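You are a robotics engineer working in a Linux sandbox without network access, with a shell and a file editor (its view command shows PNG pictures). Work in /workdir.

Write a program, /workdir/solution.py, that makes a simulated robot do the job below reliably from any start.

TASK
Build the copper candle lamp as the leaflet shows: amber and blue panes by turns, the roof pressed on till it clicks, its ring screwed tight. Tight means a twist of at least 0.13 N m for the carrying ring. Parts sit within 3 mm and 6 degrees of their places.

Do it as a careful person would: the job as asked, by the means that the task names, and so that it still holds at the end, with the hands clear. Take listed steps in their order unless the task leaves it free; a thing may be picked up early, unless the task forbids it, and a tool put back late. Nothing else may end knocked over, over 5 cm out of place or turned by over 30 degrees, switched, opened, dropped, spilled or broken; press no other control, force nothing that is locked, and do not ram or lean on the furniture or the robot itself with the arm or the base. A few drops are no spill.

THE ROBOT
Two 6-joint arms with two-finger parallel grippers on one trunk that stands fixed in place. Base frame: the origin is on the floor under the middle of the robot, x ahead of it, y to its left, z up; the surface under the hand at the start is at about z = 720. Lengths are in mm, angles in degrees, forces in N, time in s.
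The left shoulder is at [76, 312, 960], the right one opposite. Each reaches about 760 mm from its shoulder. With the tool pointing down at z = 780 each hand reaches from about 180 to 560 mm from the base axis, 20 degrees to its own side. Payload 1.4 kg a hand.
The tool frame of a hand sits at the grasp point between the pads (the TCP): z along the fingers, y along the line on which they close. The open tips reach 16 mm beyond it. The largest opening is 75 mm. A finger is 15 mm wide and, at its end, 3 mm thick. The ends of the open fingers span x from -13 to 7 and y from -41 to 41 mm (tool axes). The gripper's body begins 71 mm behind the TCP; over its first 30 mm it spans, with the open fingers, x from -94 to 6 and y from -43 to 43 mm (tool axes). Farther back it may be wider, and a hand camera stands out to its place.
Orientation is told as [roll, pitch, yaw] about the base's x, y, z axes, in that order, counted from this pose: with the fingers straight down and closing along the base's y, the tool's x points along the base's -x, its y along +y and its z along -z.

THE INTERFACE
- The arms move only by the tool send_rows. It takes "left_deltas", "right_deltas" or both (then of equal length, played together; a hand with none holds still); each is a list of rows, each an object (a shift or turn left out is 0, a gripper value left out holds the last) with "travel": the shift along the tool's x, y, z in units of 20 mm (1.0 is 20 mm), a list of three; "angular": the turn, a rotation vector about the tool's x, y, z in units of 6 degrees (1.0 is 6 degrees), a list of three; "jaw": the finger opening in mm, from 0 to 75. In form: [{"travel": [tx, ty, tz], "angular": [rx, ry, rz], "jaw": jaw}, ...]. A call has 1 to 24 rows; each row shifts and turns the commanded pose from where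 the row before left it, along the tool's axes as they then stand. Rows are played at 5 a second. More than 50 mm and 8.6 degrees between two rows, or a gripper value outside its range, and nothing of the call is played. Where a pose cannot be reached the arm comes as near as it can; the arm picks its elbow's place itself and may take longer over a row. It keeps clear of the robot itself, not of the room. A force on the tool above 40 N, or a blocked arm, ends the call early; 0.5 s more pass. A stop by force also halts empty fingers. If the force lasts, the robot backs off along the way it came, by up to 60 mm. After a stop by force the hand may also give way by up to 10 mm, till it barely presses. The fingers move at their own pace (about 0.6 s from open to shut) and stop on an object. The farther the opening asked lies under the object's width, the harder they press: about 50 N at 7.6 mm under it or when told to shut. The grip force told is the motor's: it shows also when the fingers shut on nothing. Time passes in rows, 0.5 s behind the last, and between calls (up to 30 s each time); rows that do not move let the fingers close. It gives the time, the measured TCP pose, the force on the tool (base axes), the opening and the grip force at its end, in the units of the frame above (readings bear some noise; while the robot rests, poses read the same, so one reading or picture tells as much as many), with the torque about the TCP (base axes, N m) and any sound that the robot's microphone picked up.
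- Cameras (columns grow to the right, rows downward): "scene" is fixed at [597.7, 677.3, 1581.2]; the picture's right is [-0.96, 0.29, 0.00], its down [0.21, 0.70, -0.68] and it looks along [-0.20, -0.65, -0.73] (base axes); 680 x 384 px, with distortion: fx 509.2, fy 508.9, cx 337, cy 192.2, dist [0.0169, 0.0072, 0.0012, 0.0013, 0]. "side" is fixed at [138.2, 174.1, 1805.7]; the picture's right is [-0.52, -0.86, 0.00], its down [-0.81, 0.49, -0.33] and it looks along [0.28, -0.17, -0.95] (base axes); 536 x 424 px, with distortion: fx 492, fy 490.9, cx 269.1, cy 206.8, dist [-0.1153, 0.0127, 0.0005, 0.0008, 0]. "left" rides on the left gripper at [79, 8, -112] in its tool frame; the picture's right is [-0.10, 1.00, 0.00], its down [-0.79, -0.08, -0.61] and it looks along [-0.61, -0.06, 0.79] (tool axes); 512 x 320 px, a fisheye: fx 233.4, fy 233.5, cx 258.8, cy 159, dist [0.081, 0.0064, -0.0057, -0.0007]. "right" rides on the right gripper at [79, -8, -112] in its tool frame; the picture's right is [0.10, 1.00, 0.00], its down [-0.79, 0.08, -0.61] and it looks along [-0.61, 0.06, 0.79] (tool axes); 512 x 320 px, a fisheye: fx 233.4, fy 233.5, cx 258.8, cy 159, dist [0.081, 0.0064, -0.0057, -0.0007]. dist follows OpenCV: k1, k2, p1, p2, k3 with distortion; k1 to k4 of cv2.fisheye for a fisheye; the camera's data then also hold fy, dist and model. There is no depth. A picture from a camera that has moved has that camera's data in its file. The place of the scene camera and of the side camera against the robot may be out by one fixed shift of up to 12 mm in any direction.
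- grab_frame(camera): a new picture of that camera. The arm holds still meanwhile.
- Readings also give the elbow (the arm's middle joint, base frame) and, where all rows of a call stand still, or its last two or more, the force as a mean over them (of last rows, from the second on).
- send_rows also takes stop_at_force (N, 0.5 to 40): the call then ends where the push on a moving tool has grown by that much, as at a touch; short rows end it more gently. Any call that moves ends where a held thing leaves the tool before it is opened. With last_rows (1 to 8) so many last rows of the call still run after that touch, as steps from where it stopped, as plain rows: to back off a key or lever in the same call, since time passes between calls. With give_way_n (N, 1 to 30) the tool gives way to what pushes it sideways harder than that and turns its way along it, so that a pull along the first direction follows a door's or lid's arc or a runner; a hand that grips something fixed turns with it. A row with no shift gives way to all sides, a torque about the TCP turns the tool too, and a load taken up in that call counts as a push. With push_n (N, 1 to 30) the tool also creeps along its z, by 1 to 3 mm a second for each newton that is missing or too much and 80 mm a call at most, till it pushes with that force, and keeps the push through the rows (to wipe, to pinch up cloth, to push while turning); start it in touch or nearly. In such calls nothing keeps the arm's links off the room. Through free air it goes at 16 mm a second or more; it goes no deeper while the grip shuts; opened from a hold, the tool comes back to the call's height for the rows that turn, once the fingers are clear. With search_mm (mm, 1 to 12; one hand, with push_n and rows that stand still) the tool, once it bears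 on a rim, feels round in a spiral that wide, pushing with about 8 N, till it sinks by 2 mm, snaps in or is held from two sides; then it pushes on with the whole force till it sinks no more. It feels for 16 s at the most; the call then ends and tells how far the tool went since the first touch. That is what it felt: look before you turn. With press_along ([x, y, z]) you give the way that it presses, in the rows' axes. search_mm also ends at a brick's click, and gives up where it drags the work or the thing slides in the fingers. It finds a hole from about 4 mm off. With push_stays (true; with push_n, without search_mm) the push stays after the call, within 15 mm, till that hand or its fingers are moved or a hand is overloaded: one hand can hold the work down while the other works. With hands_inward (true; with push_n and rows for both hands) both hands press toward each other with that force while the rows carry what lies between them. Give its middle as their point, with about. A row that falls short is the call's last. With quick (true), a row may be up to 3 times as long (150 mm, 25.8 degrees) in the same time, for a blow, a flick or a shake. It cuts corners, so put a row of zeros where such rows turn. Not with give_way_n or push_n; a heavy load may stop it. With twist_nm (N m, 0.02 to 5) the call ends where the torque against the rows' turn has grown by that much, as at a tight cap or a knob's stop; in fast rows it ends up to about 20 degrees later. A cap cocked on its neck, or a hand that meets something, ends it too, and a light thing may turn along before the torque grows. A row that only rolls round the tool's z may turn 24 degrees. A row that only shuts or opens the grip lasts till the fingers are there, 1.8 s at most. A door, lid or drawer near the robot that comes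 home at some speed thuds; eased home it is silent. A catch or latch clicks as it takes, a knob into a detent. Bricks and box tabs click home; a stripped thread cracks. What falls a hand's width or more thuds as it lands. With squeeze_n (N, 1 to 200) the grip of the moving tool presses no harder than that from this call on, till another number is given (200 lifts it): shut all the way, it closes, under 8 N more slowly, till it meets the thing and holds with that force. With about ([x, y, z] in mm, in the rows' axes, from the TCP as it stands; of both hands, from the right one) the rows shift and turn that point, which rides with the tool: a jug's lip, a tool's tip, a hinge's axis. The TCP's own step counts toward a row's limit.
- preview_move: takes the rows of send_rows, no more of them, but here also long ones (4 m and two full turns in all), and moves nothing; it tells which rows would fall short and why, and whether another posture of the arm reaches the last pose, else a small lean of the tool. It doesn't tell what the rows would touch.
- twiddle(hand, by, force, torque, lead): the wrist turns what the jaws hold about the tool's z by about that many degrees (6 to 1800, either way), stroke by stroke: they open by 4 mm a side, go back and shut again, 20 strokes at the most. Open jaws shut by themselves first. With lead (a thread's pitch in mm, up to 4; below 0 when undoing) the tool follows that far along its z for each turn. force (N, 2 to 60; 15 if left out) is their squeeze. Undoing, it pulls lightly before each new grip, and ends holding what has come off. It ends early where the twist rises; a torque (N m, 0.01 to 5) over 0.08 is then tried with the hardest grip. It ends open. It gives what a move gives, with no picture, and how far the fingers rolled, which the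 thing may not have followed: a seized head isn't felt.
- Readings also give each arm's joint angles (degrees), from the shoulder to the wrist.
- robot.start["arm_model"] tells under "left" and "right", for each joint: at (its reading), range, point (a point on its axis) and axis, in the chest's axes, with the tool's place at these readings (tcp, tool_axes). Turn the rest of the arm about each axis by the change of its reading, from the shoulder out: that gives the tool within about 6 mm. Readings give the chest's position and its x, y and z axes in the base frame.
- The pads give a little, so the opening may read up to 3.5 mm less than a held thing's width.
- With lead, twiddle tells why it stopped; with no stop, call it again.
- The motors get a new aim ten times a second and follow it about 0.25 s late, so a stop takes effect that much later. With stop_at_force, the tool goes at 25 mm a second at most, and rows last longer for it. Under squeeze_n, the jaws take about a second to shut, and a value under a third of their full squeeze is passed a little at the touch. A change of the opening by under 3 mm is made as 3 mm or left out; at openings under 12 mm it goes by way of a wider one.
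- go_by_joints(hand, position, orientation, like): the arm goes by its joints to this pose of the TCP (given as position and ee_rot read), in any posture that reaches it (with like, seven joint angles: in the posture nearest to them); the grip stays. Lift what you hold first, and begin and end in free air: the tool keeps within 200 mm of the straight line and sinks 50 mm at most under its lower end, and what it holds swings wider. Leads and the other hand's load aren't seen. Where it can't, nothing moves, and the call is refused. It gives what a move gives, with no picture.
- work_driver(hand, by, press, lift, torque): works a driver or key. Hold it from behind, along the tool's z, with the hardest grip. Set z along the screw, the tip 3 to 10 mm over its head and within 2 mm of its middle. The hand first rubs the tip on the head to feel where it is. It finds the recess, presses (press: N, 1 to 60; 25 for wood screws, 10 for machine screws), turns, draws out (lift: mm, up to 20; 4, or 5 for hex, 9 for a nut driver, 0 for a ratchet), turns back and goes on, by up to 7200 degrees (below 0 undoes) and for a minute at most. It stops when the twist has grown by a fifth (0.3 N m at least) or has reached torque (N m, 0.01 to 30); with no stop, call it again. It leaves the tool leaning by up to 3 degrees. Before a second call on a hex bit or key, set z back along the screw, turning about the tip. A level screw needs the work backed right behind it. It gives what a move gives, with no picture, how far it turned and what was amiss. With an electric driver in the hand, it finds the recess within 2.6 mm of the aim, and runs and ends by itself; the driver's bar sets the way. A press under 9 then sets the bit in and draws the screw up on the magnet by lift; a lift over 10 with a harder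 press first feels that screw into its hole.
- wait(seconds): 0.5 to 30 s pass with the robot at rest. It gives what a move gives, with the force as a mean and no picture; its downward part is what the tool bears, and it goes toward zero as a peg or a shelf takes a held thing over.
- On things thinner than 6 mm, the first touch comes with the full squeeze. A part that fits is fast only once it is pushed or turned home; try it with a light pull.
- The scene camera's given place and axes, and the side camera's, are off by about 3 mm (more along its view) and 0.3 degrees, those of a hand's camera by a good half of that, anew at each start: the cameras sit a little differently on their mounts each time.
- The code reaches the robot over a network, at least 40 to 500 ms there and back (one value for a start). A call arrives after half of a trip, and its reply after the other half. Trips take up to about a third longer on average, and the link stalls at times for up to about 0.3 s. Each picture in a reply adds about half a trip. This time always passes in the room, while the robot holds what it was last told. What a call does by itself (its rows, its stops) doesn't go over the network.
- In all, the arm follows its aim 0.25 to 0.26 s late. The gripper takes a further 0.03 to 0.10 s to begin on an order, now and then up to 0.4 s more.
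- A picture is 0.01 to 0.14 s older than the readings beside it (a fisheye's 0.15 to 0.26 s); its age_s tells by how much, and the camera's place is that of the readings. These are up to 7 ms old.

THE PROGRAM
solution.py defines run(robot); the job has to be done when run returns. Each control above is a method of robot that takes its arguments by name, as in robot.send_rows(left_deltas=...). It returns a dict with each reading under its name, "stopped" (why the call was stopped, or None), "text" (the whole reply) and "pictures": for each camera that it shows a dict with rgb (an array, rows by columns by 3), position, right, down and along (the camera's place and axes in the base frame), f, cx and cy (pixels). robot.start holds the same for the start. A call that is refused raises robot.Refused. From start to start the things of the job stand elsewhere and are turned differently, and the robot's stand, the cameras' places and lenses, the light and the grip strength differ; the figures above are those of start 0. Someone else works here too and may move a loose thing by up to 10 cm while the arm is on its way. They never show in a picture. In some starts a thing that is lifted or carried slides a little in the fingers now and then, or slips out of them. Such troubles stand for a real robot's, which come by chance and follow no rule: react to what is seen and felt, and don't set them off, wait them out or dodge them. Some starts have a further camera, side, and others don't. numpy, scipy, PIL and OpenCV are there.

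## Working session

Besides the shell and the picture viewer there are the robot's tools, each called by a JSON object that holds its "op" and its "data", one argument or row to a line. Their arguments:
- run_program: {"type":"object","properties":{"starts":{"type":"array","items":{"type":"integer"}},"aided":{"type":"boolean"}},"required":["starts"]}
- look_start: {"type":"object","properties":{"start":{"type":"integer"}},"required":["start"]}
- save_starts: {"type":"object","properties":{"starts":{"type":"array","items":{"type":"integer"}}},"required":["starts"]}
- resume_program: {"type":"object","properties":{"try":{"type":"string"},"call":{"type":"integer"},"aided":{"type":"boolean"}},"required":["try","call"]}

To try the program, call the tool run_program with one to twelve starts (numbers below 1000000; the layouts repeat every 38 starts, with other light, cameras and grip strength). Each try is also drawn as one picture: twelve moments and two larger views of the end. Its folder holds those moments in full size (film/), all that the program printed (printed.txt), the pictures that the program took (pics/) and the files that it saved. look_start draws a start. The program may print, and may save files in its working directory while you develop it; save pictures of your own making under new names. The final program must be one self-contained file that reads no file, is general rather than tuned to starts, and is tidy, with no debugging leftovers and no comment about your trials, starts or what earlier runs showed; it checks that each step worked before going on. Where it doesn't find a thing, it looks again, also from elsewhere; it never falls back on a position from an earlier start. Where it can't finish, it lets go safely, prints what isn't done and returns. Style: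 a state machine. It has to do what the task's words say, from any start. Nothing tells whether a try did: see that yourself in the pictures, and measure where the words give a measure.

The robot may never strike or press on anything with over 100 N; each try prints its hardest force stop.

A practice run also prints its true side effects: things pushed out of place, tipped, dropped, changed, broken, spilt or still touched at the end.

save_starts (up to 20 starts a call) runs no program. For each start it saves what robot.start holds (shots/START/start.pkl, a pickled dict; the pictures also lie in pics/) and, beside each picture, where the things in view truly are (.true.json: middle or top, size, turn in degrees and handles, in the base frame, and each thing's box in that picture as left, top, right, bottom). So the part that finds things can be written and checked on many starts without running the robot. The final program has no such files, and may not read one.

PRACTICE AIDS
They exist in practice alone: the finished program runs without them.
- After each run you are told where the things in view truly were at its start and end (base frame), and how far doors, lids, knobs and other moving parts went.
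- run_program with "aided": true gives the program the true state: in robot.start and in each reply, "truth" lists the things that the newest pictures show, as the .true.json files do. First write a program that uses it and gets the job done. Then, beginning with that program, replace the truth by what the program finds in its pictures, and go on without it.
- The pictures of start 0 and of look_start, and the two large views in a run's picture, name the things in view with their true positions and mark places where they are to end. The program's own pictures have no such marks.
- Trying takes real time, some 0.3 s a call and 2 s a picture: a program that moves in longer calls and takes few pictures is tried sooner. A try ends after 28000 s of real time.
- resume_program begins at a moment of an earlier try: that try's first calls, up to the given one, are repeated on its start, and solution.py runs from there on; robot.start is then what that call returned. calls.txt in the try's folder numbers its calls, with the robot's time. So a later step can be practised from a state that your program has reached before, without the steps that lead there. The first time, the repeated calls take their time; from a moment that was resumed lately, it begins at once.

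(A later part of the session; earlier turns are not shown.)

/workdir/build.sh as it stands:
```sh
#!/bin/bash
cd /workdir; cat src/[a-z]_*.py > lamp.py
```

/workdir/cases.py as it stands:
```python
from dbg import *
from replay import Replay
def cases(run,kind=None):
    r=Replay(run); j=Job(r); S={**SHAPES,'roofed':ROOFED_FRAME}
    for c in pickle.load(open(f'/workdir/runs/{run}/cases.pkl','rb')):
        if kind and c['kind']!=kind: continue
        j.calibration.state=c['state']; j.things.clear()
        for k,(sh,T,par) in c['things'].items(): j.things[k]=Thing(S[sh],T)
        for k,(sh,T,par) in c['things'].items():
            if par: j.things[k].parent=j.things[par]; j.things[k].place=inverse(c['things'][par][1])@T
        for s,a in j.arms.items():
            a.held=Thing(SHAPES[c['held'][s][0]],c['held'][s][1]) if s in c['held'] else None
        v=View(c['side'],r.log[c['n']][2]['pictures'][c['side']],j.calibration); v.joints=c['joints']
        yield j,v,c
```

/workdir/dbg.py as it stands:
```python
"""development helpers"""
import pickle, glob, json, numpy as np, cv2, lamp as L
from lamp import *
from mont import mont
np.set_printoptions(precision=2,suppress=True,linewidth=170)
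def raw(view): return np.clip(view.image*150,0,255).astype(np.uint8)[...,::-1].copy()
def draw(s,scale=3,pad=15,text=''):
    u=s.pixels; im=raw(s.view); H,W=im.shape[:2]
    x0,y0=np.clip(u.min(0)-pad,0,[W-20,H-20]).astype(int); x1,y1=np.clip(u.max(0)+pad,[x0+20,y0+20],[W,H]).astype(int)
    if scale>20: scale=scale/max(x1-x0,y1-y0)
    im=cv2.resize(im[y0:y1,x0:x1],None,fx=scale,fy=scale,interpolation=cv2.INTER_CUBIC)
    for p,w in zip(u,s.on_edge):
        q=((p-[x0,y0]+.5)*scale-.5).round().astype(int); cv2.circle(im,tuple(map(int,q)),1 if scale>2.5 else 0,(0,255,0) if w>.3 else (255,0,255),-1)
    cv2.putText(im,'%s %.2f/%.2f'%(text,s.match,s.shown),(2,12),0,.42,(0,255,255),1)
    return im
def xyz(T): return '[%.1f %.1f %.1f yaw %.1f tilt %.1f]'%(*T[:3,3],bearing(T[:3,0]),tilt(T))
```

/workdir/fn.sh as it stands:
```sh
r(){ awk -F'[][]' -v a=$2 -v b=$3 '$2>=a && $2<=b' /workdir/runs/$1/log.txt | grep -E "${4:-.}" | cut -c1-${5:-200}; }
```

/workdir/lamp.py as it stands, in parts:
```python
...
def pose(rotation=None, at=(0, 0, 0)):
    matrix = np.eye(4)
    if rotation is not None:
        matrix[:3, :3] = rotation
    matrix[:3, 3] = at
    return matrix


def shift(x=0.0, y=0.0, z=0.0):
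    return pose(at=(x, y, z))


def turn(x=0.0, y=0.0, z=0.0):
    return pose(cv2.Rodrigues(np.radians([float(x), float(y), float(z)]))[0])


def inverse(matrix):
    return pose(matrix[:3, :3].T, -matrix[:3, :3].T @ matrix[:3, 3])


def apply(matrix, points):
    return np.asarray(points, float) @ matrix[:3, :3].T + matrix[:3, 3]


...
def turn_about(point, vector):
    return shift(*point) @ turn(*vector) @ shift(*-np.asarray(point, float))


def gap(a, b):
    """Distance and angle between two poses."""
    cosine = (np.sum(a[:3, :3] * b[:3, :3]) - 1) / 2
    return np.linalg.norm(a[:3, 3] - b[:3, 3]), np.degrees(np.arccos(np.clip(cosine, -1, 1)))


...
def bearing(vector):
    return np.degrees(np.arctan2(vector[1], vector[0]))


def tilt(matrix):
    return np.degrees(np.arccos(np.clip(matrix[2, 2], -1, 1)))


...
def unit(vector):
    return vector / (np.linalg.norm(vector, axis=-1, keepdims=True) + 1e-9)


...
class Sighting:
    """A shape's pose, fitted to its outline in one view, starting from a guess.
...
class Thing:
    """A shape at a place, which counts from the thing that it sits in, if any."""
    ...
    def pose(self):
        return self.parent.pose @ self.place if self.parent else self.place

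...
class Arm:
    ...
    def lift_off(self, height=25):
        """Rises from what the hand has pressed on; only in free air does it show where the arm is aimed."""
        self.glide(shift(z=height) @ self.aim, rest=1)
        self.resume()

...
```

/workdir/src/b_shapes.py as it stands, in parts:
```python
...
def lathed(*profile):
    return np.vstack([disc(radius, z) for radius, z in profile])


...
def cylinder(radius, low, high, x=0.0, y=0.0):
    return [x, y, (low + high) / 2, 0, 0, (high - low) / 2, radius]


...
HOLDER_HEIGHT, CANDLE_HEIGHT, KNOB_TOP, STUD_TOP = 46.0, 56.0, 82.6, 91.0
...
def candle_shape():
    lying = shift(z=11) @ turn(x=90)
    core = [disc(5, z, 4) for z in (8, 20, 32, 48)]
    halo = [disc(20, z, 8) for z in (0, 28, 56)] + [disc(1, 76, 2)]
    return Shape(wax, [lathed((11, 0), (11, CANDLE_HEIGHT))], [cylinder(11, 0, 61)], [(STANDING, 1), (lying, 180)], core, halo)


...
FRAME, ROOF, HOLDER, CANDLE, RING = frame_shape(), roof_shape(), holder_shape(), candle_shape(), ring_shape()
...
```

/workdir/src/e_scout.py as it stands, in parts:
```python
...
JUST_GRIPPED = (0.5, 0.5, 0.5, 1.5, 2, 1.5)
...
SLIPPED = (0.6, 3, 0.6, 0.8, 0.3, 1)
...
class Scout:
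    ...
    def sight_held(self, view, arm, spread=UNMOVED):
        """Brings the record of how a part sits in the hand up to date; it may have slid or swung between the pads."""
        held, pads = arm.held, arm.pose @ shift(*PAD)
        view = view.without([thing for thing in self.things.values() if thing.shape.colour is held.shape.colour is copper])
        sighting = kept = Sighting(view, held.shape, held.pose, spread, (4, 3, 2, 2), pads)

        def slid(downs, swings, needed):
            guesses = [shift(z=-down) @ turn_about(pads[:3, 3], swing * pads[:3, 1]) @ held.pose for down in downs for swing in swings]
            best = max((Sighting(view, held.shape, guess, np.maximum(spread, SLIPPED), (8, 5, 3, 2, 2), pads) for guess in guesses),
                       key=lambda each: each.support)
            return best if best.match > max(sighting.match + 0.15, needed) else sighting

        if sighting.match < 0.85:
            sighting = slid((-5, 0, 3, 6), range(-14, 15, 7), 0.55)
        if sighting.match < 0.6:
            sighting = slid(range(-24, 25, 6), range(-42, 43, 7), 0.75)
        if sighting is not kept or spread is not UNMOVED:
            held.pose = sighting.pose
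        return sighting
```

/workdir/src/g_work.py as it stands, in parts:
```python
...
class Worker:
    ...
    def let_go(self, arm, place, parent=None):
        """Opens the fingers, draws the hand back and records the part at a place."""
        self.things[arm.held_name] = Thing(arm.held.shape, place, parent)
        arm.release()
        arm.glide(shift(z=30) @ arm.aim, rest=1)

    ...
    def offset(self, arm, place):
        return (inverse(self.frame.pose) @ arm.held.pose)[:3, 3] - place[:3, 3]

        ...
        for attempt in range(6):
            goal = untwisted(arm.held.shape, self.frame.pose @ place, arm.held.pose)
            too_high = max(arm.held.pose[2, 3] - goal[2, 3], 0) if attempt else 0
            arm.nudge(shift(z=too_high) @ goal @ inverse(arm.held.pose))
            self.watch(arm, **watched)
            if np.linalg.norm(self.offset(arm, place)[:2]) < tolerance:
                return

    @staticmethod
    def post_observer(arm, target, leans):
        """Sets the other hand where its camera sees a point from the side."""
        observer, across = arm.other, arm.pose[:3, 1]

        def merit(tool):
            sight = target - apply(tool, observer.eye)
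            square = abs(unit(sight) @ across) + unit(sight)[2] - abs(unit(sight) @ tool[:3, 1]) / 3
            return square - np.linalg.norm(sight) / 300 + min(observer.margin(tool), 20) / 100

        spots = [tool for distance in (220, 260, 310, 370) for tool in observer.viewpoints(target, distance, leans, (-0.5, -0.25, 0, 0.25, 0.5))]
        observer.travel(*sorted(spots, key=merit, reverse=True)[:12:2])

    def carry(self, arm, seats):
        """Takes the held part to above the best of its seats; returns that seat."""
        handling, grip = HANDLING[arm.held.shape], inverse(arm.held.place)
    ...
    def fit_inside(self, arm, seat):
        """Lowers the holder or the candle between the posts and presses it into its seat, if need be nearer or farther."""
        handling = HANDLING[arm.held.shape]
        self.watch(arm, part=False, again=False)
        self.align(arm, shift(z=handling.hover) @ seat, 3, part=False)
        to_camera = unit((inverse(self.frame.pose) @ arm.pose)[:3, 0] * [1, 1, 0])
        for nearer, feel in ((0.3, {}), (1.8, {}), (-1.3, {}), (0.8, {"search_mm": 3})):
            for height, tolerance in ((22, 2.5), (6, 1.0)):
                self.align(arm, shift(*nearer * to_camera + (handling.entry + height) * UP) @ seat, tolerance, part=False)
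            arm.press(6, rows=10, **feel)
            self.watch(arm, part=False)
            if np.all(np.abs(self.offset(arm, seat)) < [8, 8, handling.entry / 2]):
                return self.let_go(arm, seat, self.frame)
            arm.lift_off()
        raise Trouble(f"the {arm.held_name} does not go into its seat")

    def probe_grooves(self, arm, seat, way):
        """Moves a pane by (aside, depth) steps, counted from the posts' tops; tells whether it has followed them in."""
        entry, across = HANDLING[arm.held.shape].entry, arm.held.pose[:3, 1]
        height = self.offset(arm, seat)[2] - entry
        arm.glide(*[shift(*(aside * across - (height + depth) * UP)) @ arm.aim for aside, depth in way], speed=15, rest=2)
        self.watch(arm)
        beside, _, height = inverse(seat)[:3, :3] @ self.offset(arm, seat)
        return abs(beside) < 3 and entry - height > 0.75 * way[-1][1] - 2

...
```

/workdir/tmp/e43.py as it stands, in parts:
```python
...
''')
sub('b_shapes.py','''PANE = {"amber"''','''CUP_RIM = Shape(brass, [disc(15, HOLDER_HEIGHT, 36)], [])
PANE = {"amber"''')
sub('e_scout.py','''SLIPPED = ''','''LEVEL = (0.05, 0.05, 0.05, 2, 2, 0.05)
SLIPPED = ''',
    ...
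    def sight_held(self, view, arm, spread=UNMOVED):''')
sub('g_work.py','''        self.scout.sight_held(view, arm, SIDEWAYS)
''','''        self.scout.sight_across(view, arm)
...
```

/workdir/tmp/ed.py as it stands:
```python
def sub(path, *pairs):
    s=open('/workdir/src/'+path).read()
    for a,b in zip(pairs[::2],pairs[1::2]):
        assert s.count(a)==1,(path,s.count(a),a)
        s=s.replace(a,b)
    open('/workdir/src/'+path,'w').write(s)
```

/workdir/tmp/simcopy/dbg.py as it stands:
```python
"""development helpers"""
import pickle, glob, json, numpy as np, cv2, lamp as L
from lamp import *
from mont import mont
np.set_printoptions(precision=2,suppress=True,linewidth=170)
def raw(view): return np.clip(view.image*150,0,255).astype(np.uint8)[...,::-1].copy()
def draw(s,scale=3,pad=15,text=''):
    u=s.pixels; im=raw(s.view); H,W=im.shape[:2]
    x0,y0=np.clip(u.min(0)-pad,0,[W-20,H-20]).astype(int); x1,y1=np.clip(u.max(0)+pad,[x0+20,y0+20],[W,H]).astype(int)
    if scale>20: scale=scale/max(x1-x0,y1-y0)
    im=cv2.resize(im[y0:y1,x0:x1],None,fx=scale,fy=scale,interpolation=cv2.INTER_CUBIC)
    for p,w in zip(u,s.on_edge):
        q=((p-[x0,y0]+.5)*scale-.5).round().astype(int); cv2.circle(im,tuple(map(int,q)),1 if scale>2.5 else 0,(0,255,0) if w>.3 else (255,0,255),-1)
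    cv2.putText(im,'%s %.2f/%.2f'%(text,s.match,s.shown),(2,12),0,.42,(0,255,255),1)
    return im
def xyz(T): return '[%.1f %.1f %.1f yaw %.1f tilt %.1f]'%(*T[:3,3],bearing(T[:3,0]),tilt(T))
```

```bash
cd /workdir/tmp; python3 - <<'E'
from ed import sub
sub('b_shapes.py','[lathed((11, 0), (11, CANDLE_HEIGHT))], [cylinder(11, 0, 61)]','[lathed((10.7, 0), (10.7, CANDLE_HEIGHT))], [cylinder(11, 0, 61)]')
sub('e_scout.py','''it may have slid or swung between the pads."""''','''it may have slid or swung between the pads.

        The candle hangs straight, and its outline would not tell a swing.
        """''',
'''        def slid(downs, swings, needed):
            guesses = [shift(z=-down) @ turn_about(pads[:3, 3], swing * pads[:3, 1]) @ held.pose for down in downs for swing in swings]
            best = max((Sighting(view, held.shape, guess, np.maximum(spread, SLIPPED), (8, 5, 3, 2, 2), pads) for guess in guesses),
                       key=lambda each: each.support)
''','''        def slid(downs, swings, needed):
            swings, loose = ((0,), JUST_GRIPPED) if held.shape is CANDLE else (swings, np.maximum(spread, SLIPPED))
            guesses = [shift(z=-down) @ turn_about(pads[:3, 3], swing * pads[:3, 1]) @ held.pose for down in downs for swing in swings]
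            best = max((Sighting(view, held.shape, guess, loose, (8, 5, 3, 2, 2), pads) for guess in guesses), key=lambda each: each.support)
''')
E
cd ..; ./build.sh; cat > t91.py <<'E'
from cases import *
import types
for s in range(76,88):
    for j,v,c in cases(f'044_start{s}','held'):
        if c['name']=='candle' and c['spread']==JUST_GRIPPED:
            _,T,hand=c['held'][c['arm']]
            out=[]
            for up in (0,4,8,14):
                arm=types.SimpleNamespace(pose=hand,held=Thing(CANDLE,shift(z=up)@T))
                q=j.scout.sight_held(v,arm,JUST_GRIPPED)
                d=(q.pose-T)[:3,3]; x=unit(hand[:3,0]*[1,1,0])
                out.append('%.2f (%.1f %.1f) t%.0f'%(q.match,d@x,d[2],gap(q.pose,T)[1]))
            print(s,c['n'],'lean %.0f'%tilt(hand@turn(x=180)),' | '.join(out))
E
python3 t91.py
```

```text
76 83 lean 18 0.61 (-0.1 -0.2) t0 | 0.63 (1.2 1.8) t0 | 0.62 (0.8 1.0) t0 | 0.24 (0.5 13.2) t0
76 128 lean 7 0.56 (-0.0 0.1) t0 | 0.62 (1.8 3.5) t0 | 0.66 (3.3 6.5) t0 | 0.66 (3.3 6.5) t0
76 149 lean 18 0.79 (-0.7 -0.1) t0 | 0.71 (0.8 1.7) t0 | 0.72 (0.4 1.3) t0 | 0.81 (-2.6 -2.4) t0
76 194 lean 9 0.40 (0.0 -0.1) t0 | 0.44 (1.8 3.0) t0 | 0.21 (-0.2 8.4) t0 | 0.18 (-0.2 14.5) t0
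76 217 lean 26 0.84 (0.6 0.2) t0 | 0.89 (1.7 1.4) t0 | 0.86 (1.3 1.0) t0 | 0.86 (1.3 1.0) t0
77 87 lean 18 0.68 (-0.2 -0.1) t0 | 0.74 (0.2 0.3) t0 | 0.72 (0.8 1.1) t0 | 0.29 (-0.3 14.0) t0
77 132 lean 10 0.48 (-0.1 0.1) t0 | 0.50 (1.7 3.1) t0 | 0.35 (0.6 7.3) t0 | 0.21 (0.1 14.3) t0
77 153 lean 18 0.47 (0.2 0.2) t0 | 0.56 (1.1 1.2) t0 | 0.26 (0.7 7.3) t0 | 0.21 (0.2 14.0) t0
78 118 lean 18 0.77 (0.2 0.2) t0 | 0.70 (1.4 1.7) t0 | 0.78 (0.8 1.0) t0 | 0.78 (0.8 1.0) t0
79 94 lean 18 0.85 (-0.7 4.8) t0 | 0.85 (-1.1 4.3) t0 | 0.78 (0.7 6.5) t0 | 0.83 (0.2 5.9) t0
79 118 lean 19 0.64 (-0.1 -0.6) t0 | 0.56 (1.7 1.6) t0 | 0.58 (1.0 0.9) t0 | 0.44 (0.4 13.0) t0
80 94 lean 18 0.69 (0.0 0.4) t0 | 0.72 (0.8 1.5) t0 | 0.69 (1.2 1.8) t0 | 0.35 (0.3 14.5) t0
81 81 lean 18 0.71 (0.2 0.1) t0 | 0.72 (1.7 2.2) t0 | 0.70 (2.4 3.0) t0 | 0.75 (-2.1 -2.8) t0
82 81 lean 18 0.88 (1.2 -0.6) t0 | 0.89 (0.6 -1.4) t0 | 0.79 (1.8 0.2) t0 | 0.79 (1.8 0.2) t0
83 160 lean 34 0.85 (0.8 0.2) t0 | 0.77 (2.3 1.6) t0 | 0.80 (2.7 1.9) t0 | 0.85 (-1.1 -1.5) t0
84 111 lean 26 0.72 (-0.3 -0.0) t0 | 0.77 (1.0 1.4) t0 | 0.76 (1.2 1.6) t0 | 0.41 (-0.0 14.1) t0
85 81 lean 18 0.67 (-0.3 0.2) t0 | 0.57 (1.8 2.8) t0 | 0.70 (0.4 1.0) t0 | 0.32 (0.2 13.8) t0
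86 83 lean 18 0.61 (-1.6 1.0) t0 | 0.63 (-2.2 0.3) t0 | 0.58 (-1.1 1.5) t0 | 0.27 (0.4 14.4) t0
87 76 lean 26 0.58 (0.5 -0.4) t0 | 0.75 (3.0 2.3) t0 | 0.67 (1.6 0.9) t0 | 0.42 (1.7 13.4) t0
```

```bash
cd /workdir; ./build.sh; diff lamp.py tmp/lamp_044.py; . ./fn.sh; r 044_start79 80 122 . 200; sed -n 1,75p src/f_plan.py
```

```text
402c402
<     return Shape(wax, [lathed((10.7, 0), (10.7, CANDLE_HEIGHT))], [cylinder(11, 0, 61)], [(STANDING, 1), (lying, 180)], core, halo)
---
>     return Shape(wax, [lathed((11, 0), (11, CANDLE_HEIGHT))], [cylinder(11, 0, 61)], [(STANDING, 1), (lying, 180)], core, halo)
1350,1353c1350
<         """Brings the record of how a part sits in the hand up to date; it may have slid or swung between the pads.
< 
<         The candle hangs straight, and its outline would not tell a swing.
<         """
---
>         """Brings the record of how a part sits in the hand up to date; it may have slid or swung between the pads."""
1359d1355
<             swings, loose = ((0,), JUST_GRIPPED) if held.shape is CANDLE else (swings, np.maximum(spread, SLIPPED))
1361c1357,1358
<             best = max((Sighting(view, held.shape, guess, loose, (8, 5, 3, 2, 2), pads) for guess in guesses), key=lambda each: each.support)
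---
>             best = max((Sighting(view, held.shape, guess, np.maximum(spread, SLIPPED), (8, 5, 3, 2, 2), pads) for guess in guesses),
>                        key=lambda each: each.support)
[81]   jaws right 42 -> 42.2 N 0.0
[83]   see candle 0.73/0.87 [311.4 146.4 719.9 yaw 0.4 tilt 0.0] 
[85]   see candle 0.52/0.84 [311.1 147.2 720.2 yaw 2.8 tilt 0.1] 
[87]   see candle 0.65/0.71 [309.5 144.2 721.3 yaw -1.6 tilt 0.2] 
[89]   see candle 0.68/0.74 [308.1 143.2 720.3 yaw -0.0 tilt 0.2] 
[91]   see candle 0.56/0.70 [307.5 142.6 720.5 yaw 2.1 tilt 0.1] 
[92]   jaws right 0 -> 21.1 N 27.7
[94]   see held candle 0.86/0.42 ('grip', array([-1.3,  1.4, 18.2]), 'tilt 13.6') 
[94] STATE put_in ['candle'] candle right 0.79 meet=False spot=None t=154
[94] Setback: the candle can't be put in as it is held
[94] STATE recover ['candle'] candle right 0.79 meet=False spot=None t=154
[96]   jaws left 51 -> 51.4 N 0.0
[100]   jaws right 31 -> 31.1 N 0.0
[108] cand candle 3 [(0.39, 0.82, 351, -70, 0), (0.12, 0.53, 344, -62, 90), (0.09, 0.55, 323, -36, 89)]
[108] STATE choose ['candle'] candle right 0.79 meet=False spot=None t=180
[108] STATE pick ['candle'] candle right 0.78 meet=False spot=None t=180
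[109]   jaws right 42 -> 42.2 N 0.0
[111]   see candle 0.55/0.99 [351.0 -70.0 720.7 yaw -1.6 tilt 0.2] 
[113]   see candle 0.70/0.97 [350.9 -71.2 720.6 yaw 2.3 tilt 0.1] 
[115]   see candle 0.66/0.81 [351.6 -70.2 720.0 yaw -3.1 tilt 0.2] 
[116]   jaws right 0 -> 21.1 N 29.8
[118]   see held candle 0.57/0.47 ('grip', array([ 1.6,  0.3, 16. ]), 'tilt 0.3') 
[118] STATE put_in ['candle'] candle right 0.78 meet=False spot=None t=193
[120]   see frame 0.84/0.71 [488.1 -13.4 720.3 yaw 36.8 tilt 0.0] 
[120]   rel [-3.7 0.8 130.8 yaw -84.6 tilt 0.6] F [-3.6, -2.0, 0.3] lag [ 0.6  0.7 -0.2] true 
[122]   see frame 0.84/0.69 [488.2 -13.9 720.2 yaw 36.7 tilt 0.1] 
[122]   rel [-0.4 -0.1 133.8 yaw -84.6 tilt 0.7] F [-4.0, -2.4, -1.6] lag [ 1.2  0.2 -0.2] true 
# ---------------------------------------------------------------- planning

STANDOFF = shift(z=-55)
ALL_ROUND = range(0, 360, 15)
SLOTS = [turn(z=30 + 60 * k) @ shift(SLOT_APOTHEM, 0, PANE_SEAT) for k in range(6)]
MEETINGS = np.random.default_rng(0).uniform((300, -200, 830, 0, 0, -120), (480, 200, 1000, 110, 75, 120), (1500, 6))
FIRST_STROKE = 90
HANDY = 0.2


class Handling:
    """How a part is held and where it goes.

    grips are tool poses in the part's frame, seats its poses in the lamp's frame.
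    lift takes it clear of where it stood; hover is the height over its seat at which it clears the posts,
    and entry the height at which it begins to go in.
    dip is how much farther the fingers feel their way before they shut.
    """

    def __init__(self, grips, width, squeeze, seats=(), lift=30, hover=30, entry=0.0, dip=0.0):
        self.grips, self.width, self.squeeze, self.seats = grips, width, squeeze, seats
        self.lift, self.hover, self.entry, self.dip = lift, hover, entry, dip
        self.gape = min(width + 20, 66)


def grips_at(point, yaws, leans):
    """Tool poses, in a part's own frame, that bring the pads to either side of a point."""
    return [tool_pose(point, yaw, lean) @ shift(*-PAD) for yaw in yaws for lean in leans]


def grips_across(height, beside, asides, leans):
    """Grips from the side on a part's axis, for when it lies on the table."""
    return [shift(z=height) @ turn(z=aside) @ turn(x=-90) @ grip
            for aside in asides for grip in grips_at((0, 0, beside), (90, -90), leans)]


def grips_over_face(heights, leans):
    """Grips that bring the fingertips to a pane's two edges, just clear of either face."""
    return [shift(z=height) @ turn(z=face) @ turn(y=90) @ tool_pose((0, 0, 3 + abs(lean) / 8), yaw, lean) @ shift(*-TIP)
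            for height, face, yaw, lean in itertools.product(heights, (0, 180), (0, 180), leans)]


def seats_at(height, step):
    return [shift(z=height) @ turn(z=yaw) for yaw in range(0, 360, step)]


POST_GRIPS = [turn(z=60 * k) @ grip for k in range(6) for grip in grips_at((POST_RADIUS, 0, 106), (0, 180), (0, 12, 24, 36))]
HANDLING = {
    FRAME: Handling(POST_GRIPS, 18, 60, lift=5),
    HOLDER: Handling(grips_at((0, 0, 41), ALL_ROUND, (-36, -20, 0, 18, 24, 30, 36, 46)), 30, 35, seats_at(HOLDER_SEAT, 5),
                     hover=122, entry=FLOOR_HEIGHT - HOLDER_SEAT),
    CANDLE: Handling(grips_at((0, 0, 38), ALL_ROUND, (-36, -20, 0, 10, 18, 26, 34, 46)), 22, 30, seats_at(CANDLE_SEAT, 5),
                     hover=94, entry=HOLDER_SEAT + HOLDER_HEIGHT - CANDLE_SEAT),
    ROOF: Handling(grips_at((0, 0, 74), range(0, 360, 10), (0, 15, 25, 35, 45)), 28, 60, seats_at(ROOF_SEAT, 60),
                   entry=POST_TOP - ROOF_SEAT),
    ROOFED_FRAME: Handling(grips_at((0, 0, ROOF_SEAT + 75), range(0, 360, 10), (10, 17, 24)), 28, 60, lift=40),
    RING: Handling(grips_at((0, 0, EYE_CENTRE + 4), (0, 180), (10, 20, 30, 40)), 2 * EYE_WIRE, 40, seats_at(RING_SEAT, 10),
                   lift=42, entry=ROOF_SEAT + STUD_TOP - RING_SEAT),
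    **{shape: Handling(grips_at((0, 0, PANE_HEIGHT - 8), (0, 180), (0, 8, 16, 24, 32)), PANE_WIDTH, 18,
                       lift=100, hover=114, entry=POST_TOP - PANE_SEAT) for shape in PANE.values()},
}
LYING = {
    HOLDER: Handling(grips_across(3, 0, (-16, 0, 16), range(-36, 37, 12)), 38, 35),
    CANDLE: Handling(grips_across(9, 3, (-16, 0, 16), range(-36, 37, 12)), 22, 30),
    RING: Handling(grips_across(1.5, 3, (-16, 0, 16), range(-48, 61, 12)), 22, 40),
    **{shape: Handling(grips_over_face((19, 34, 49, 64, 79), range(-30, 46, 15)), PANE_WIDTH, 18, lift=45, dip=9)
       for shape in PANE.values()},
}
RING_BY_RIM = Handling(grips_at((0, 0, EYE_CENTRE), (90, 270), (10, 20, 30, 40)), 2 * (EYE_RADIUS + EYE_WIRE) - 1, 40, lift=46)

Plan = collections.namedtuple("Plan", "rating name arm grip seats meeting spot", defaults=(0,) + (None,) * 6)


def best_of(plans):
    return max([Plan(), *plans], key=lambda plan: plan.rating)
```

```bash
cd /workdir/tmp; python3 - <<'E'
from ed import sub
sub('g_work.py','''            if np.all(np.abs(self.offset(arm, seat)) < [8, 8, handling.entry / 2]):
                return self.let_go(arm, seat, self.frame)
            arm.lift_off()
''','''            if np.all(np.abs(self.offset(arm, seat)) < [8, 8, handling.entry / 3 + 1]):
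                return self.let_go(arm, seat, self.frame)
            self.correct_depth(arm, handling.entry - self.offset(arm, seat)[2])
            arm.lift_off()
''','''    def probe_grooves(self''','''    @staticmethod
    def correct_depth(arm, higher):
        """Moves a held part's record along the line of sight, which a picture tells least about, to the height of what it has touched."""
        sight = arm.held.pose[:3, 3] - apply(arm.pose, arm.eye)
        if 2.5 < abs(higher) < 12:
            arm.held.pose = shift(*sight * higher / sight[2]) @ arm.held.pose

    def probe_grooves(self''')
E
cd ..; ./build.sh; cat tmp/ringfit.py; python3 tmp/ringfit.py 44; . ./fn.sh; for s in 77 80; do n=$(grep -n "STATE put_in \['ring" runs/044_start$s/log.txt | head -1 | cut -d: -f1); tail -n +$n runs/044_start$s/log.txt | grep -E "rel|press|STATE|twist" | head -32 | cut -c1-170; done
```

```text
import re,glob,sys
for f in sorted(glob.glob('/workdir/runs/0%s_*/log.txt'%sys.argv[1])):
    cur=None; out={}; L=open(f).read().split('\n'); own=[]
    for i,l in enumerate(L):
        m=re.search(r"STATE (\w+) \['?(\w*)",l)
        if m: cur=m[2] if m[1]=='put_in' else None
        if cur in('ring','roof') and '  press ' in l: out[cur]=out.get(cur,0)+1
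        if cur=='ring' and 'see held ring' in l: own.append(re.search(r'ring (\S+)/',l)[1])
    print(f.split('/')[3][-2:],out,' '.join(own)[:90],[l.split('Setback: ')[1][:40] for l in L if 'Setback' in l][:6])
76 {'roof': 1, 'ring': 2} 0.71 0.75 0.79 0.73 0.71 0.75 0.76 0.76 0.75 0.75 0.70 0.79 0.74 0.70 0.67 ['the candle does not go into its seat', 'the candle does not go into its seat']
77 {'roof': 1, 'ring': 4} 0.55 0.87 0.61 0.84 0.77 0.70 0.73 0.69 0.79 0.74 0.70 0.64 0.73 0.72 0.71 0.79 0.68 0.69  ['the candle does not go into its seat']
78 {'roof': 1, 'ring': 2} 0.63 0.64 0.76 0.47 0.50 0.67 0.81 0.73 0.61 ["the holder can't be put in as it is held", 'the candle is not where it was', 'the roof is not where it was']
79 {'roof': 2, 'ring': 1} 0.61 0.30 0.37 0.75 0.33 ["the candle can't be put in as it is held", 'the ring is not where it was', 'the ring is not where it was']
80 {'roof': 1, 'ring': 1} 0.63 0.83 0.83 0.53 0.82 0.84 0.77 0.80 ['the roof is not where it was']
81 {'roof': 1, 'ring': 1} 0.62 0.75 0.54 0.51 0.53 ['the amber pane 3 does not show as it was', 'the ring is not where it was']
82 {'roof': 1, 'ring': 3} 0.59 0.72 0.68 0.61 0.72 0.74 0.70 0.57 0.73 0.66 0.69 0.77 0.76 0.58 0.79 ['the blue pane 3 has slipped out of the f']
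83 {'roof': 1, 'ring': 2} 0.59 0.61 0.51 0.60 0.59 0.60 0.68 0.74 0.59 0.82 0.82 0.84 0.79 ['the frame is not where it was', "the holder can't be put in as it is held"]
84 {'roof': 1, 'ring': 2} 0.79 0.82 0.65 0.69 0.67 0.62 0.71 0.81 0.82 0.78 ['the frame is not where it was']
85 {'roof': 1, 'ring': 1} 0.67 0.80 0.83 0.74 0.87 []
86 {'roof': 1, 'ring': 1} 0.61 0.80 0.87 0.61 0.80 []
87 {'roof': 1, 'ring': 2} 0.59 0.72 0.77 0.64 0.73 0.55 0.61 0.65 0.61 0.70 0.79 0.72 []
[450] STATE put_in ['ring'] ring right 0.45 meet=True spot=None t=653
[457]   rel [1.9 0.5 215.6 yaw 130.3 tilt 0.8] F [-1.3, 1.4, -0.4] lag [-1.9  0.5 -1.7] true 
[461]   rel [-0.0 1.6 201.8 yaw 130.5 tilt 1.6] F [-2.2, 2.0, -2.0] lag [-0.3  0.8 -1.1] true 
[463]   rel [-0.8 0.9 200.1 yaw 130.3 tilt 1.0] F [1.0, -0.2, -0.6] lag [-0.7  0.7 -4.2] true 
[465]   rel [-1.0 0.9 202.5 yaw 130.5 tilt 0.6] F [0.5, -0.3, -2.2] lag [-1.   0.8 -4.6] true 
[467]   rel [-1.0 0.3 204.4 yaw 130.2 tilt 0.3] F [1.4, -0.4, -1.5] lag [-1.3  0.2 -4.9] true 
[469]   rel [-0.2 0.2 206.2 yaw 129.9 tilt 0.2] F [2.1, -2.2, 0.0] lag [-1.5  1.1 -3.4] true 
[470]   press (4,) {'rows': 8} [-0.7, -1.0, 4.6] None []
[474]   rel [-3.0 3.4 213.6 yaw 130.0 tilt 8.9] F [-1.4, 1.1, -0.9] lag [-0.  -0.9  1.2] true 
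[476]   rel [-1.0 3.3 211.3 yaw 130.2 tilt 4.0] F [2.4, -2.6, 0.8] lag [-1.4  0.5 -0.3] true 
[478]   rel [-1.0 0.8 211.8 yaw 129.7 tilt 0.8] F [-0.2, -1.6, -0.5] lag [-1.9  0.4 -0.2] true 
[482]   rel [2.1 -1.8 211.3 yaw 129.7 tilt 2.6] F [-2.2, 2.3, -1.5] lag [-0.3  0.5  3. ] true 
[484]   rel [1.4 -1.6 210.5 yaw 130.2 tilt 3.2] F [-2.5, 2.3, -2.3] lag [ 0.2 -0.2  3.2] true 
[486]   rel [-0.1 0.4 210.1 yaw 130.1 tilt 1.0] F [0.8, -0.5, 0.9] lag [-0.   0.2  2.8] true 
[487]   press (4,) {'rows': 8, 'search_mm': 3} [-2.3, 2.6, 2.8] None ['the left tool went since the first touch: [0.2, -0.1, -0.9]']
[491]   rel [-5.1 10.4 214.2 yaw 130.5 tilt 14.5] F [-3.2, 2.7, -0.4] lag [0.5 0.6 1.6] true 
[493]   rel [-3.6 3.7 210.1 yaw 130.0 tilt 5.4] F [1.7, -2.1, 0.0] lag [-1.3 -0.3 -1.2] true 
[495]   rel [-0.3 1.2 211.9 yaw 130.1 tilt 1.5] F [1.8, -1.2, -1.2] lag [-1.5 -0.1 -0.9] true 
[499]   rel [-1.8 1.9 209.4 yaw 129.6 tilt 4.8] F [0.1, -0.2, 0.4] lag [-1.8 -0.4  1.8] true 
[501]   rel [0.0 1.0 205.2 yaw 130.3 tilt 1.3] F [2.2, -1.8, -0.5] lag [-1.  0. -2.] true 
[503]   rel [0.1 0.2 206.3 yaw 130.2 tilt 0.5] F [2.8, -2.2, 0.7] lag [-0.8 -0.2 -0.9] true 
[504]   press (4,) {'rows': 8, 'search_mm': 3} [3.4, -2.9, 2.5] None ['the left tool went since the first touch: [0.9, 0.0, -2.3]']
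[508]   rel [-6.7 10.4 212.2 yaw 130.1 tilt 15.4] F [-0.8, 1.2, -1.1] lag [-1.2  0.4  0.1] true 
[510]   rel [-0.9 1.4 210.3 yaw 123.4 tilt 5.9] F [1.2, -2.0, 0.2] lag [-1.5  0.2 -1.5] true 
[514]   rel [0.6 -1.7 208.6 yaw 121.8 tilt 1.9] F [-1.4, 2.3, -0.9] lag [-1.4  0.1  0.7] true 
[516]   rel [-0.1 1.0 209.3 yaw 134.8 tilt 0.4] F [0.8, 0.1, 0.4] lag [-1.4 -0.1  1.1] true 
[517]   press (4,) {'rows': 8, 'search_mm': 4} [2.7, -5.0, 5.2] None ['the left tool went since the first touch: [-1.9, -0.5, 0.3]']
[520]   twist (90, 5) gone 91.2 [-1.7, -2.9, 7.2] [0.03, -0.03, 0.09]
[523] STATE choose [] ring right 0.45 meet=True spot=None t=784
[523] STATE screw [] ring right 0.45 meet=True spot=None t=784
[531]   twist (90, 5) gone 89.5 [-4.9, 3.1, 4.6] [0.02, 0.01, 0.11]
[534] STATE screw [] ring right 0.45 meet=True spot=None t=804
[414] STATE put_in ['ring'] ring right 0.62 meet=True spot=None t=576
[421]   rel [0.0 2.8 211.6 yaw 119.8 tilt 2.0] F [0.6, 0.5, 1.0] lag [-2.2  0.8  0.7] true 
[423]   rel [-1.3 0.7 209.7 yaw 120.1 tilt 0.9] F [1.5, -2.0, 1.0] lag [-2.3 -0.2 -1.3] true 
[427]   rel [-1.0 1.0 206.5 yaw 120.0 tilt 0.9] F [2.1, -1.6, -0.1] lag [-2.1  0.5 -1.4] true 
[429]   rel [2.1 -0.6 206.0 yaw 120.4 tilt 0.7] F [1.0, -2.3, 0.3] lag [-1.9  0.5 -2. ] true 
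[431]   rel [0.6 -1.8 207.4 yaw 120.1 tilt 0.7] F [-2.3, 1.6, -2.3] lag [-0.8 -0.4 -1.1] true 
[433]   rel [0.5 -0.4 207.3 yaw 120.3 tilt 0.3] F [-2.2, 1.6, -2.0] lag [ 0.1  0.4 -1.1] true 
[434]   press (4,) {'rows': 8} [0.5, -1.6, 5.8] None []
[437]   twist (90, 5) gone 89.5 [-2.5, 2.1, 5.0] [0.11, -0.1, 0.04]
[440] STATE choose [] ring right 0.62 meet=True spot=None t=614
[440] STATE screw [] ring right 0.62 meet=True spot=None t=614
[448]   twist (90, 5) gone 88.9 [-1.7, 5.2, 5.2] [-0.03, 0.17, 0.06]
[451] STATE screw [] ring right 0.62 meet=True spot=None t=632
[459]   twist (90, 5) gone 89.0 [-3.1, 4.9, 5.2] [-0.16, 0.0, 0.05]
[462] STATE screw [] ring right 0.62 meet=True spot=None t=650
[470]   twist (90, 5) gone 89.1 [-3.1, 5.2, 3.8] [-0.11, -0.05, 0.05]
[473] STATE screw [] ring right 0.62 meet=True spot=None t=669
[481]   twist (90, 5) gone 89.3 [-4.5, 5.3, 7.1] [-0.17, -0.07, 0.02]
[484] STATE screw [] ring right 0.62 meet=True spot=None t=687
[492]   twist (90, 5) gone 89.4 [-2.7, 4.9, 6.1] [0.08, -0.05, 0.08]
[495] STATE screw [] ring right 0.62 meet=True spot=None t=706
[503]   twist (90, 5) gone 89.3 [-2.3, 5.7, 4.2] [-0.23, -0.1, 0.07]
[506] STATE screw [] ring right 0.62 meet=True spot=None t=724
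[514]   twist (90, 5) gone 88.9 [-2.9, 5.9, 6.8] [0.03, 0.05, 0.09]
[517] STATE screw [] ring right 0.62 meet=True spot=None t=743
[525]   twist (90, 5) gone 89.3 [-4.2, 5.0, 4.9] [-0.19, -0.11, 0.06]
[528] STATE screw [] ring right 0.62 meet=True spot=None t=761
[536]   twist (105, 5) gone 104.5 [-3.6, 5.3, 4.7] [-0.08, -0.12, 0.03]
[539] STATE screw [] ring right 0.62 meet=True spot=None t=781
[547]   twist (90, 5) gone 89.0 [-1.9, 4.0, 4.6] [-0.18, 0.02, 0.03]
[550] STATE screw [] ring right 0.62 meet=True spot=None t=800
[558]   twist (90, 5) gone 88.7 [2.3, 2.0, 8.5] [0.05, 0.12, 0.21]
```

```bash
cd /workdir; for s in 78 79 80 81 83; do echo "== $s"; grep -B4 -A0 "Setback" runs/044_start$s/log.txt | cut -c1-150; grep "cand " runs/044_start$s/log.txt | tail -n +6 | cut -c1-130 | tail -5; done
```

```text
== 78
[53]   see holder 0.80/1.00 [528.9 18.1 717.0 yaw -1.5 tilt 0.0] 
[54]   jaws left 0 -> 28.8 N 31.6
[56]   see held holder 0.78/0.66 ('grip', array([-0.8, -1. , 21.3]), 'tilt 0.5') 
[56] STATE put_in ['holder'] holder left 0.49 meet=False spot=None t=98
[56] Setback: the holder can't be put in as it is held
--
[94] STATE choose ['candle'] holder left 0.49 meet=False spot=None t=154
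[94] STATE pick ['candle'] candle left 0.80 meet=False spot=None t=154
[95]   jaws left 42 -> 42.0 N 0.0
[97]   see candle 0.42/1.00 [349.9 168.2 720.1 yaw -3.2 tilt 0.2] 
[97] Setback: the candle is not where it was
--
[328] STATE choose ['roof'] blue pane 1 left 0.47 meet=False spot=None t=468
[328] STATE pick ['roof'] roof right 0.97 meet=False spot=None t=468
[330]   jaws right 48 -> 48.2 N 0.1
[332]   see roof 0.01/0.59 [563.8 -141.9 720.0 yaw 26.4 tilt 0.0] 
[332] Setback: the roof is not where it was
[70] cand holder 3 [(0.52, 0.76, 437, 88, 0), (0.14, 0.31, 446, 102, 96), (0.07, 0.4, 465, 79, 95)]
[108] cand candle 3 [(0.43, 0.65, 350, 169, 0), (0.14, 0.27, 230, 102, 0), (0.12, 0.45, 340, 173, 90)]
[342] cand roof 3 [(0.71, 0.95, 545, -90, 0), (0.49, 0.94, 545, -90, 0), (0.21, 0.43, 535, -85, 0)]
== 79
[91]   see candle 0.56/0.70 [307.5 142.6 720.5 yaw 2.1 tilt 0.1] 
[92]   jaws right 0 -> 21.1 N 27.7
[94]   see held candle 0.86/0.42 ('grip', array([-1.3,  1.4, 18.2]), 'tilt 13.6') 
[94] STATE put_in ['candle'] candle right 0.79 meet=False spot=None t=154
[94] Setback: the candle can't be put in as it is held
--
[429] STATE choose [] ring right 0.66 meet=True spot=None t=647
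[429] STATE screw [] ring right 0.66 meet=True spot=None t=647
[430]   jaws left 57 -> 57.4 N 0.1
[432]   see frame 0.81/0.35 [384.9 42.6 720.4 yaw 64.2 tilt 0.3] 
[432] Setback: the ring is not where it was
--
[460]   stroke left 90 tight (False, False) ring [0.0 0.0 197.4 yaw -102.1 tilt 0.0] frame [378.5 44.2 722.5 yaw 4.0 tilt 0.3] true  
[460] STATE screw [] ring right 0.66 meet=True spot=None t=697
[461]   jaws left 57 -> 57.4 N 0.0
[463]   see frame 0.75/0.35 [385.7 41.7 720.5 yaw 4.9 tilt 0.2] 
[463] Setback: the ring is not where it was
[51] cand holder 20 [(0.36, 0.9, 360, 13, 0), (0.11, 0.56, 369, 27, 95), (0.07, 0.27, 406, -176, 96)]
[51] cand ring 20 [(0.37, 0.86, 373, -147, 102), (0.07, 0.44, 382, -156, 0), (0.07, 0.22, 380, -145, 102)]
[51] cand candle 20 [(0.49, 0.76, 309, 140, 0), (0.11, 0.46, 572, 21, 89), (0.1, 0.49, 308, 178, 90)]
[108] cand candle 3 [(0.39, 0.82, 351, -70, 0), (0.12, 0.53, 344, -62, 90), (0.09, 0.55, 323, -36, 89)]
== 80
[315] STATE choose ['roof'] blue pane 2 left 0.45 meet=False spot=None t=425
[315] STATE pick ['roof'] roof right 1.00 meet=False spot=None t=425
[317]   jaws right 48 -> 47.5 N 0.1
[319]   see roof 0.04/0.61 [447.3 -293.4 720.0 yaw 35.3 tilt 0.0] 
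[319] Setback: the roof is not where it was
[51] cand holder 20 [(0.47, 0.85, 283, -133, 0), (0.15, 0.35, 281, -161, 96), (0.1, 0.37, 282, -158, 96)]
[51] cand ring 20 [(0.59, 0.78, 246, -202, 102), (0.12, 0.22, 251, -208, 102), (0.09, 0.26, 251, -194, 102)]
[51] cand candle 20 [(0.48, 0.8, 270, 48, 0), (0.19, 0.5, 340, 399, 0), (0.12, 0.37, 345, 447, 90)]
[329] cand roof 3 [(0.83, 0.91, 370, -324, 0), (0.31, 0.91, 370, -324, 0), (0.29, 0.88, 371, -323, 0)]
== 81
[171]   see held amber pane 3 0.28/0.86 ('grip', array([ 9.5, -0.5, 46. ]), 'tilt 0.1') 
[171]   see frame 0.83/0.58 [329.1 -13.3 721.2 yaw 41.4 tilt 0.2] 
[171]   rel [45.2 26.2 124.7 yaw 30.0 tilt 0.2] F [3.5, -1.8, 1.1] lag [ 0.9 -1.4  2.2] true 
[173]   see held amber pane 3 0.14/0.85 ('grip', array([ 9.5, -0.5, 46. ]), 'tilt 0.7') 
[173] Setback: the amber pane 3 does not show as it was held
--
[386]   see frame 0.88/0.42 [326.4 -16.6 722.1 yaw 39.5 tilt 0.3] 
[388]   twist (90, 5) gone 89.2 [-3.0, 4.2, 4.8] [-0.16, 0.07, 0.03]
[389]   jaws left 26 -> 25.5 N 0.0
[391]   see frame 0.87/0.32 [325.7 -18.0 720.9 yaw 39.2 tilt 0.0] 
[391] Setback: the ring is not where it was
== 83
[66]   jaws right 0 -> 29.0 N 32.0
[68]   see held holder 0.84/0.77 ('grip', array([ 4.8,  0.5, 24.2]), 'tilt 0.4') 
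[68] STATE put_in ['holder'] holder right 0.28 meet=False spot=None t=114
[70]   see frame 0.07/0.63 [538.9 -28.3 720.1 yaw 57.9 tilt 0.0] 
[70] Setback: the frame is not where it was
--
[72]   jaws left 75 -> 74.9 N 0.0
[80] cand frame 3 [(0.36, 0.64, 535, 49, 0), (0.16, 0.64, 535, 49, 0), (0.08, 0.39, 542, 25, 0)]
[82]   see held holder 0.79/0.75 ('grip', array([ 4.5,  0.6, 23.6]), 'tilt 15.8') 
[82] STATE put_in ['holder'] holder right 0.28 meet=False spot=None t=143
[82] Setback: the holder can't be put in as it is held
[80] cand frame 3 [(0.36, 0.64, 535, 49, 0), (0.16, 0.64, 535, 49, 0), (0.08, 0.39, 542, 25, 0)]
[95] cand holder 3 [(0.54, 0.92, 470, -127, 0), (0.12, 0.29, 472, -114, 96), (0.06, 0.26, 486, -127, 96)]
```

```bash
cd /workdir; cat > t92.py <<'E'
from cases import *
ims=[]
for run,ns in (('044_start79',(432,463)),('044_start81',(391,))):
    for j,v,c in cases(run,'sight'):
        if c['n'] in ns:
            lamp=j.scout.sight(v,'frame',c['turned']).pose
            g=inverse(lamp)@j.things['ring'].pose
            S=[Sighting(v,RING,lamp@shift(z=g[2,3])@turn(z=bearing(g[:3,0])+y),ON_STUD,(5,4,3,2,2)) for y in range(0,180,15)]
            print(run,c['n'],xyz(g),[round(float(s.match),2) for s in S],[int(s.support) for s in S])
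            b=max(S,key=lambda s:s.support); print(xyz(inverse(lamp)@b.pose))
            ims.append(draw(b,420,text=str(c['n'])))
H=max(t.shape[0] for t in ims); M=np.hstack([np.pad(t,((0,H-t.shape[0]),(0,4),(0,0))) for t in ims]); cv2.imwrite('tmp/m.png',M)
E
python3 t92.py
```

```text
044_start79 432 [0.0 -0.0 197.2 yaw 13.2 tilt 0.0] [0.48, 0.45, 0.34, 0.31, 0.25, 0.21, 0.23, 0.16, 0.27, 0.37, 0.45, 0.46] [68, 64, 47, 41, 30, 18, 22, 18, 36, 50, 62, 66]
[0.0 0.5 197.4 yaw 10.7 tilt 0.1]
044_start79 463 [-0.0 0.0 197.4 yaw -102.1 tilt 0.0] [0.36, 0.44, 0.34, 0.24, 0.27, 0.2, 0.18, 0.2, 0.24, 0.37, 0.45, 0.42] [50, 62, 47, 32, 33, 18, 16, 25, 31, 50, 62, 59]
[-0.4 1.0 197.9 yaw 59.4 tilt 0.1]
044_start81 391 [-0.0 -0.0 197.0 yaw -148.1 tilt 0.0] [0.44, 0.31, 0.21, 0.25, 0.19, 0.19, 0.2, 0.18, 0.18, 0.23, 0.25, 0.4] [38, 27, 27, 31, 25, 23, 25, 22, 22, 27, 27, 34]
[0.4 -0.4 196.4 yaw -146.1 tilt 0.0]
```

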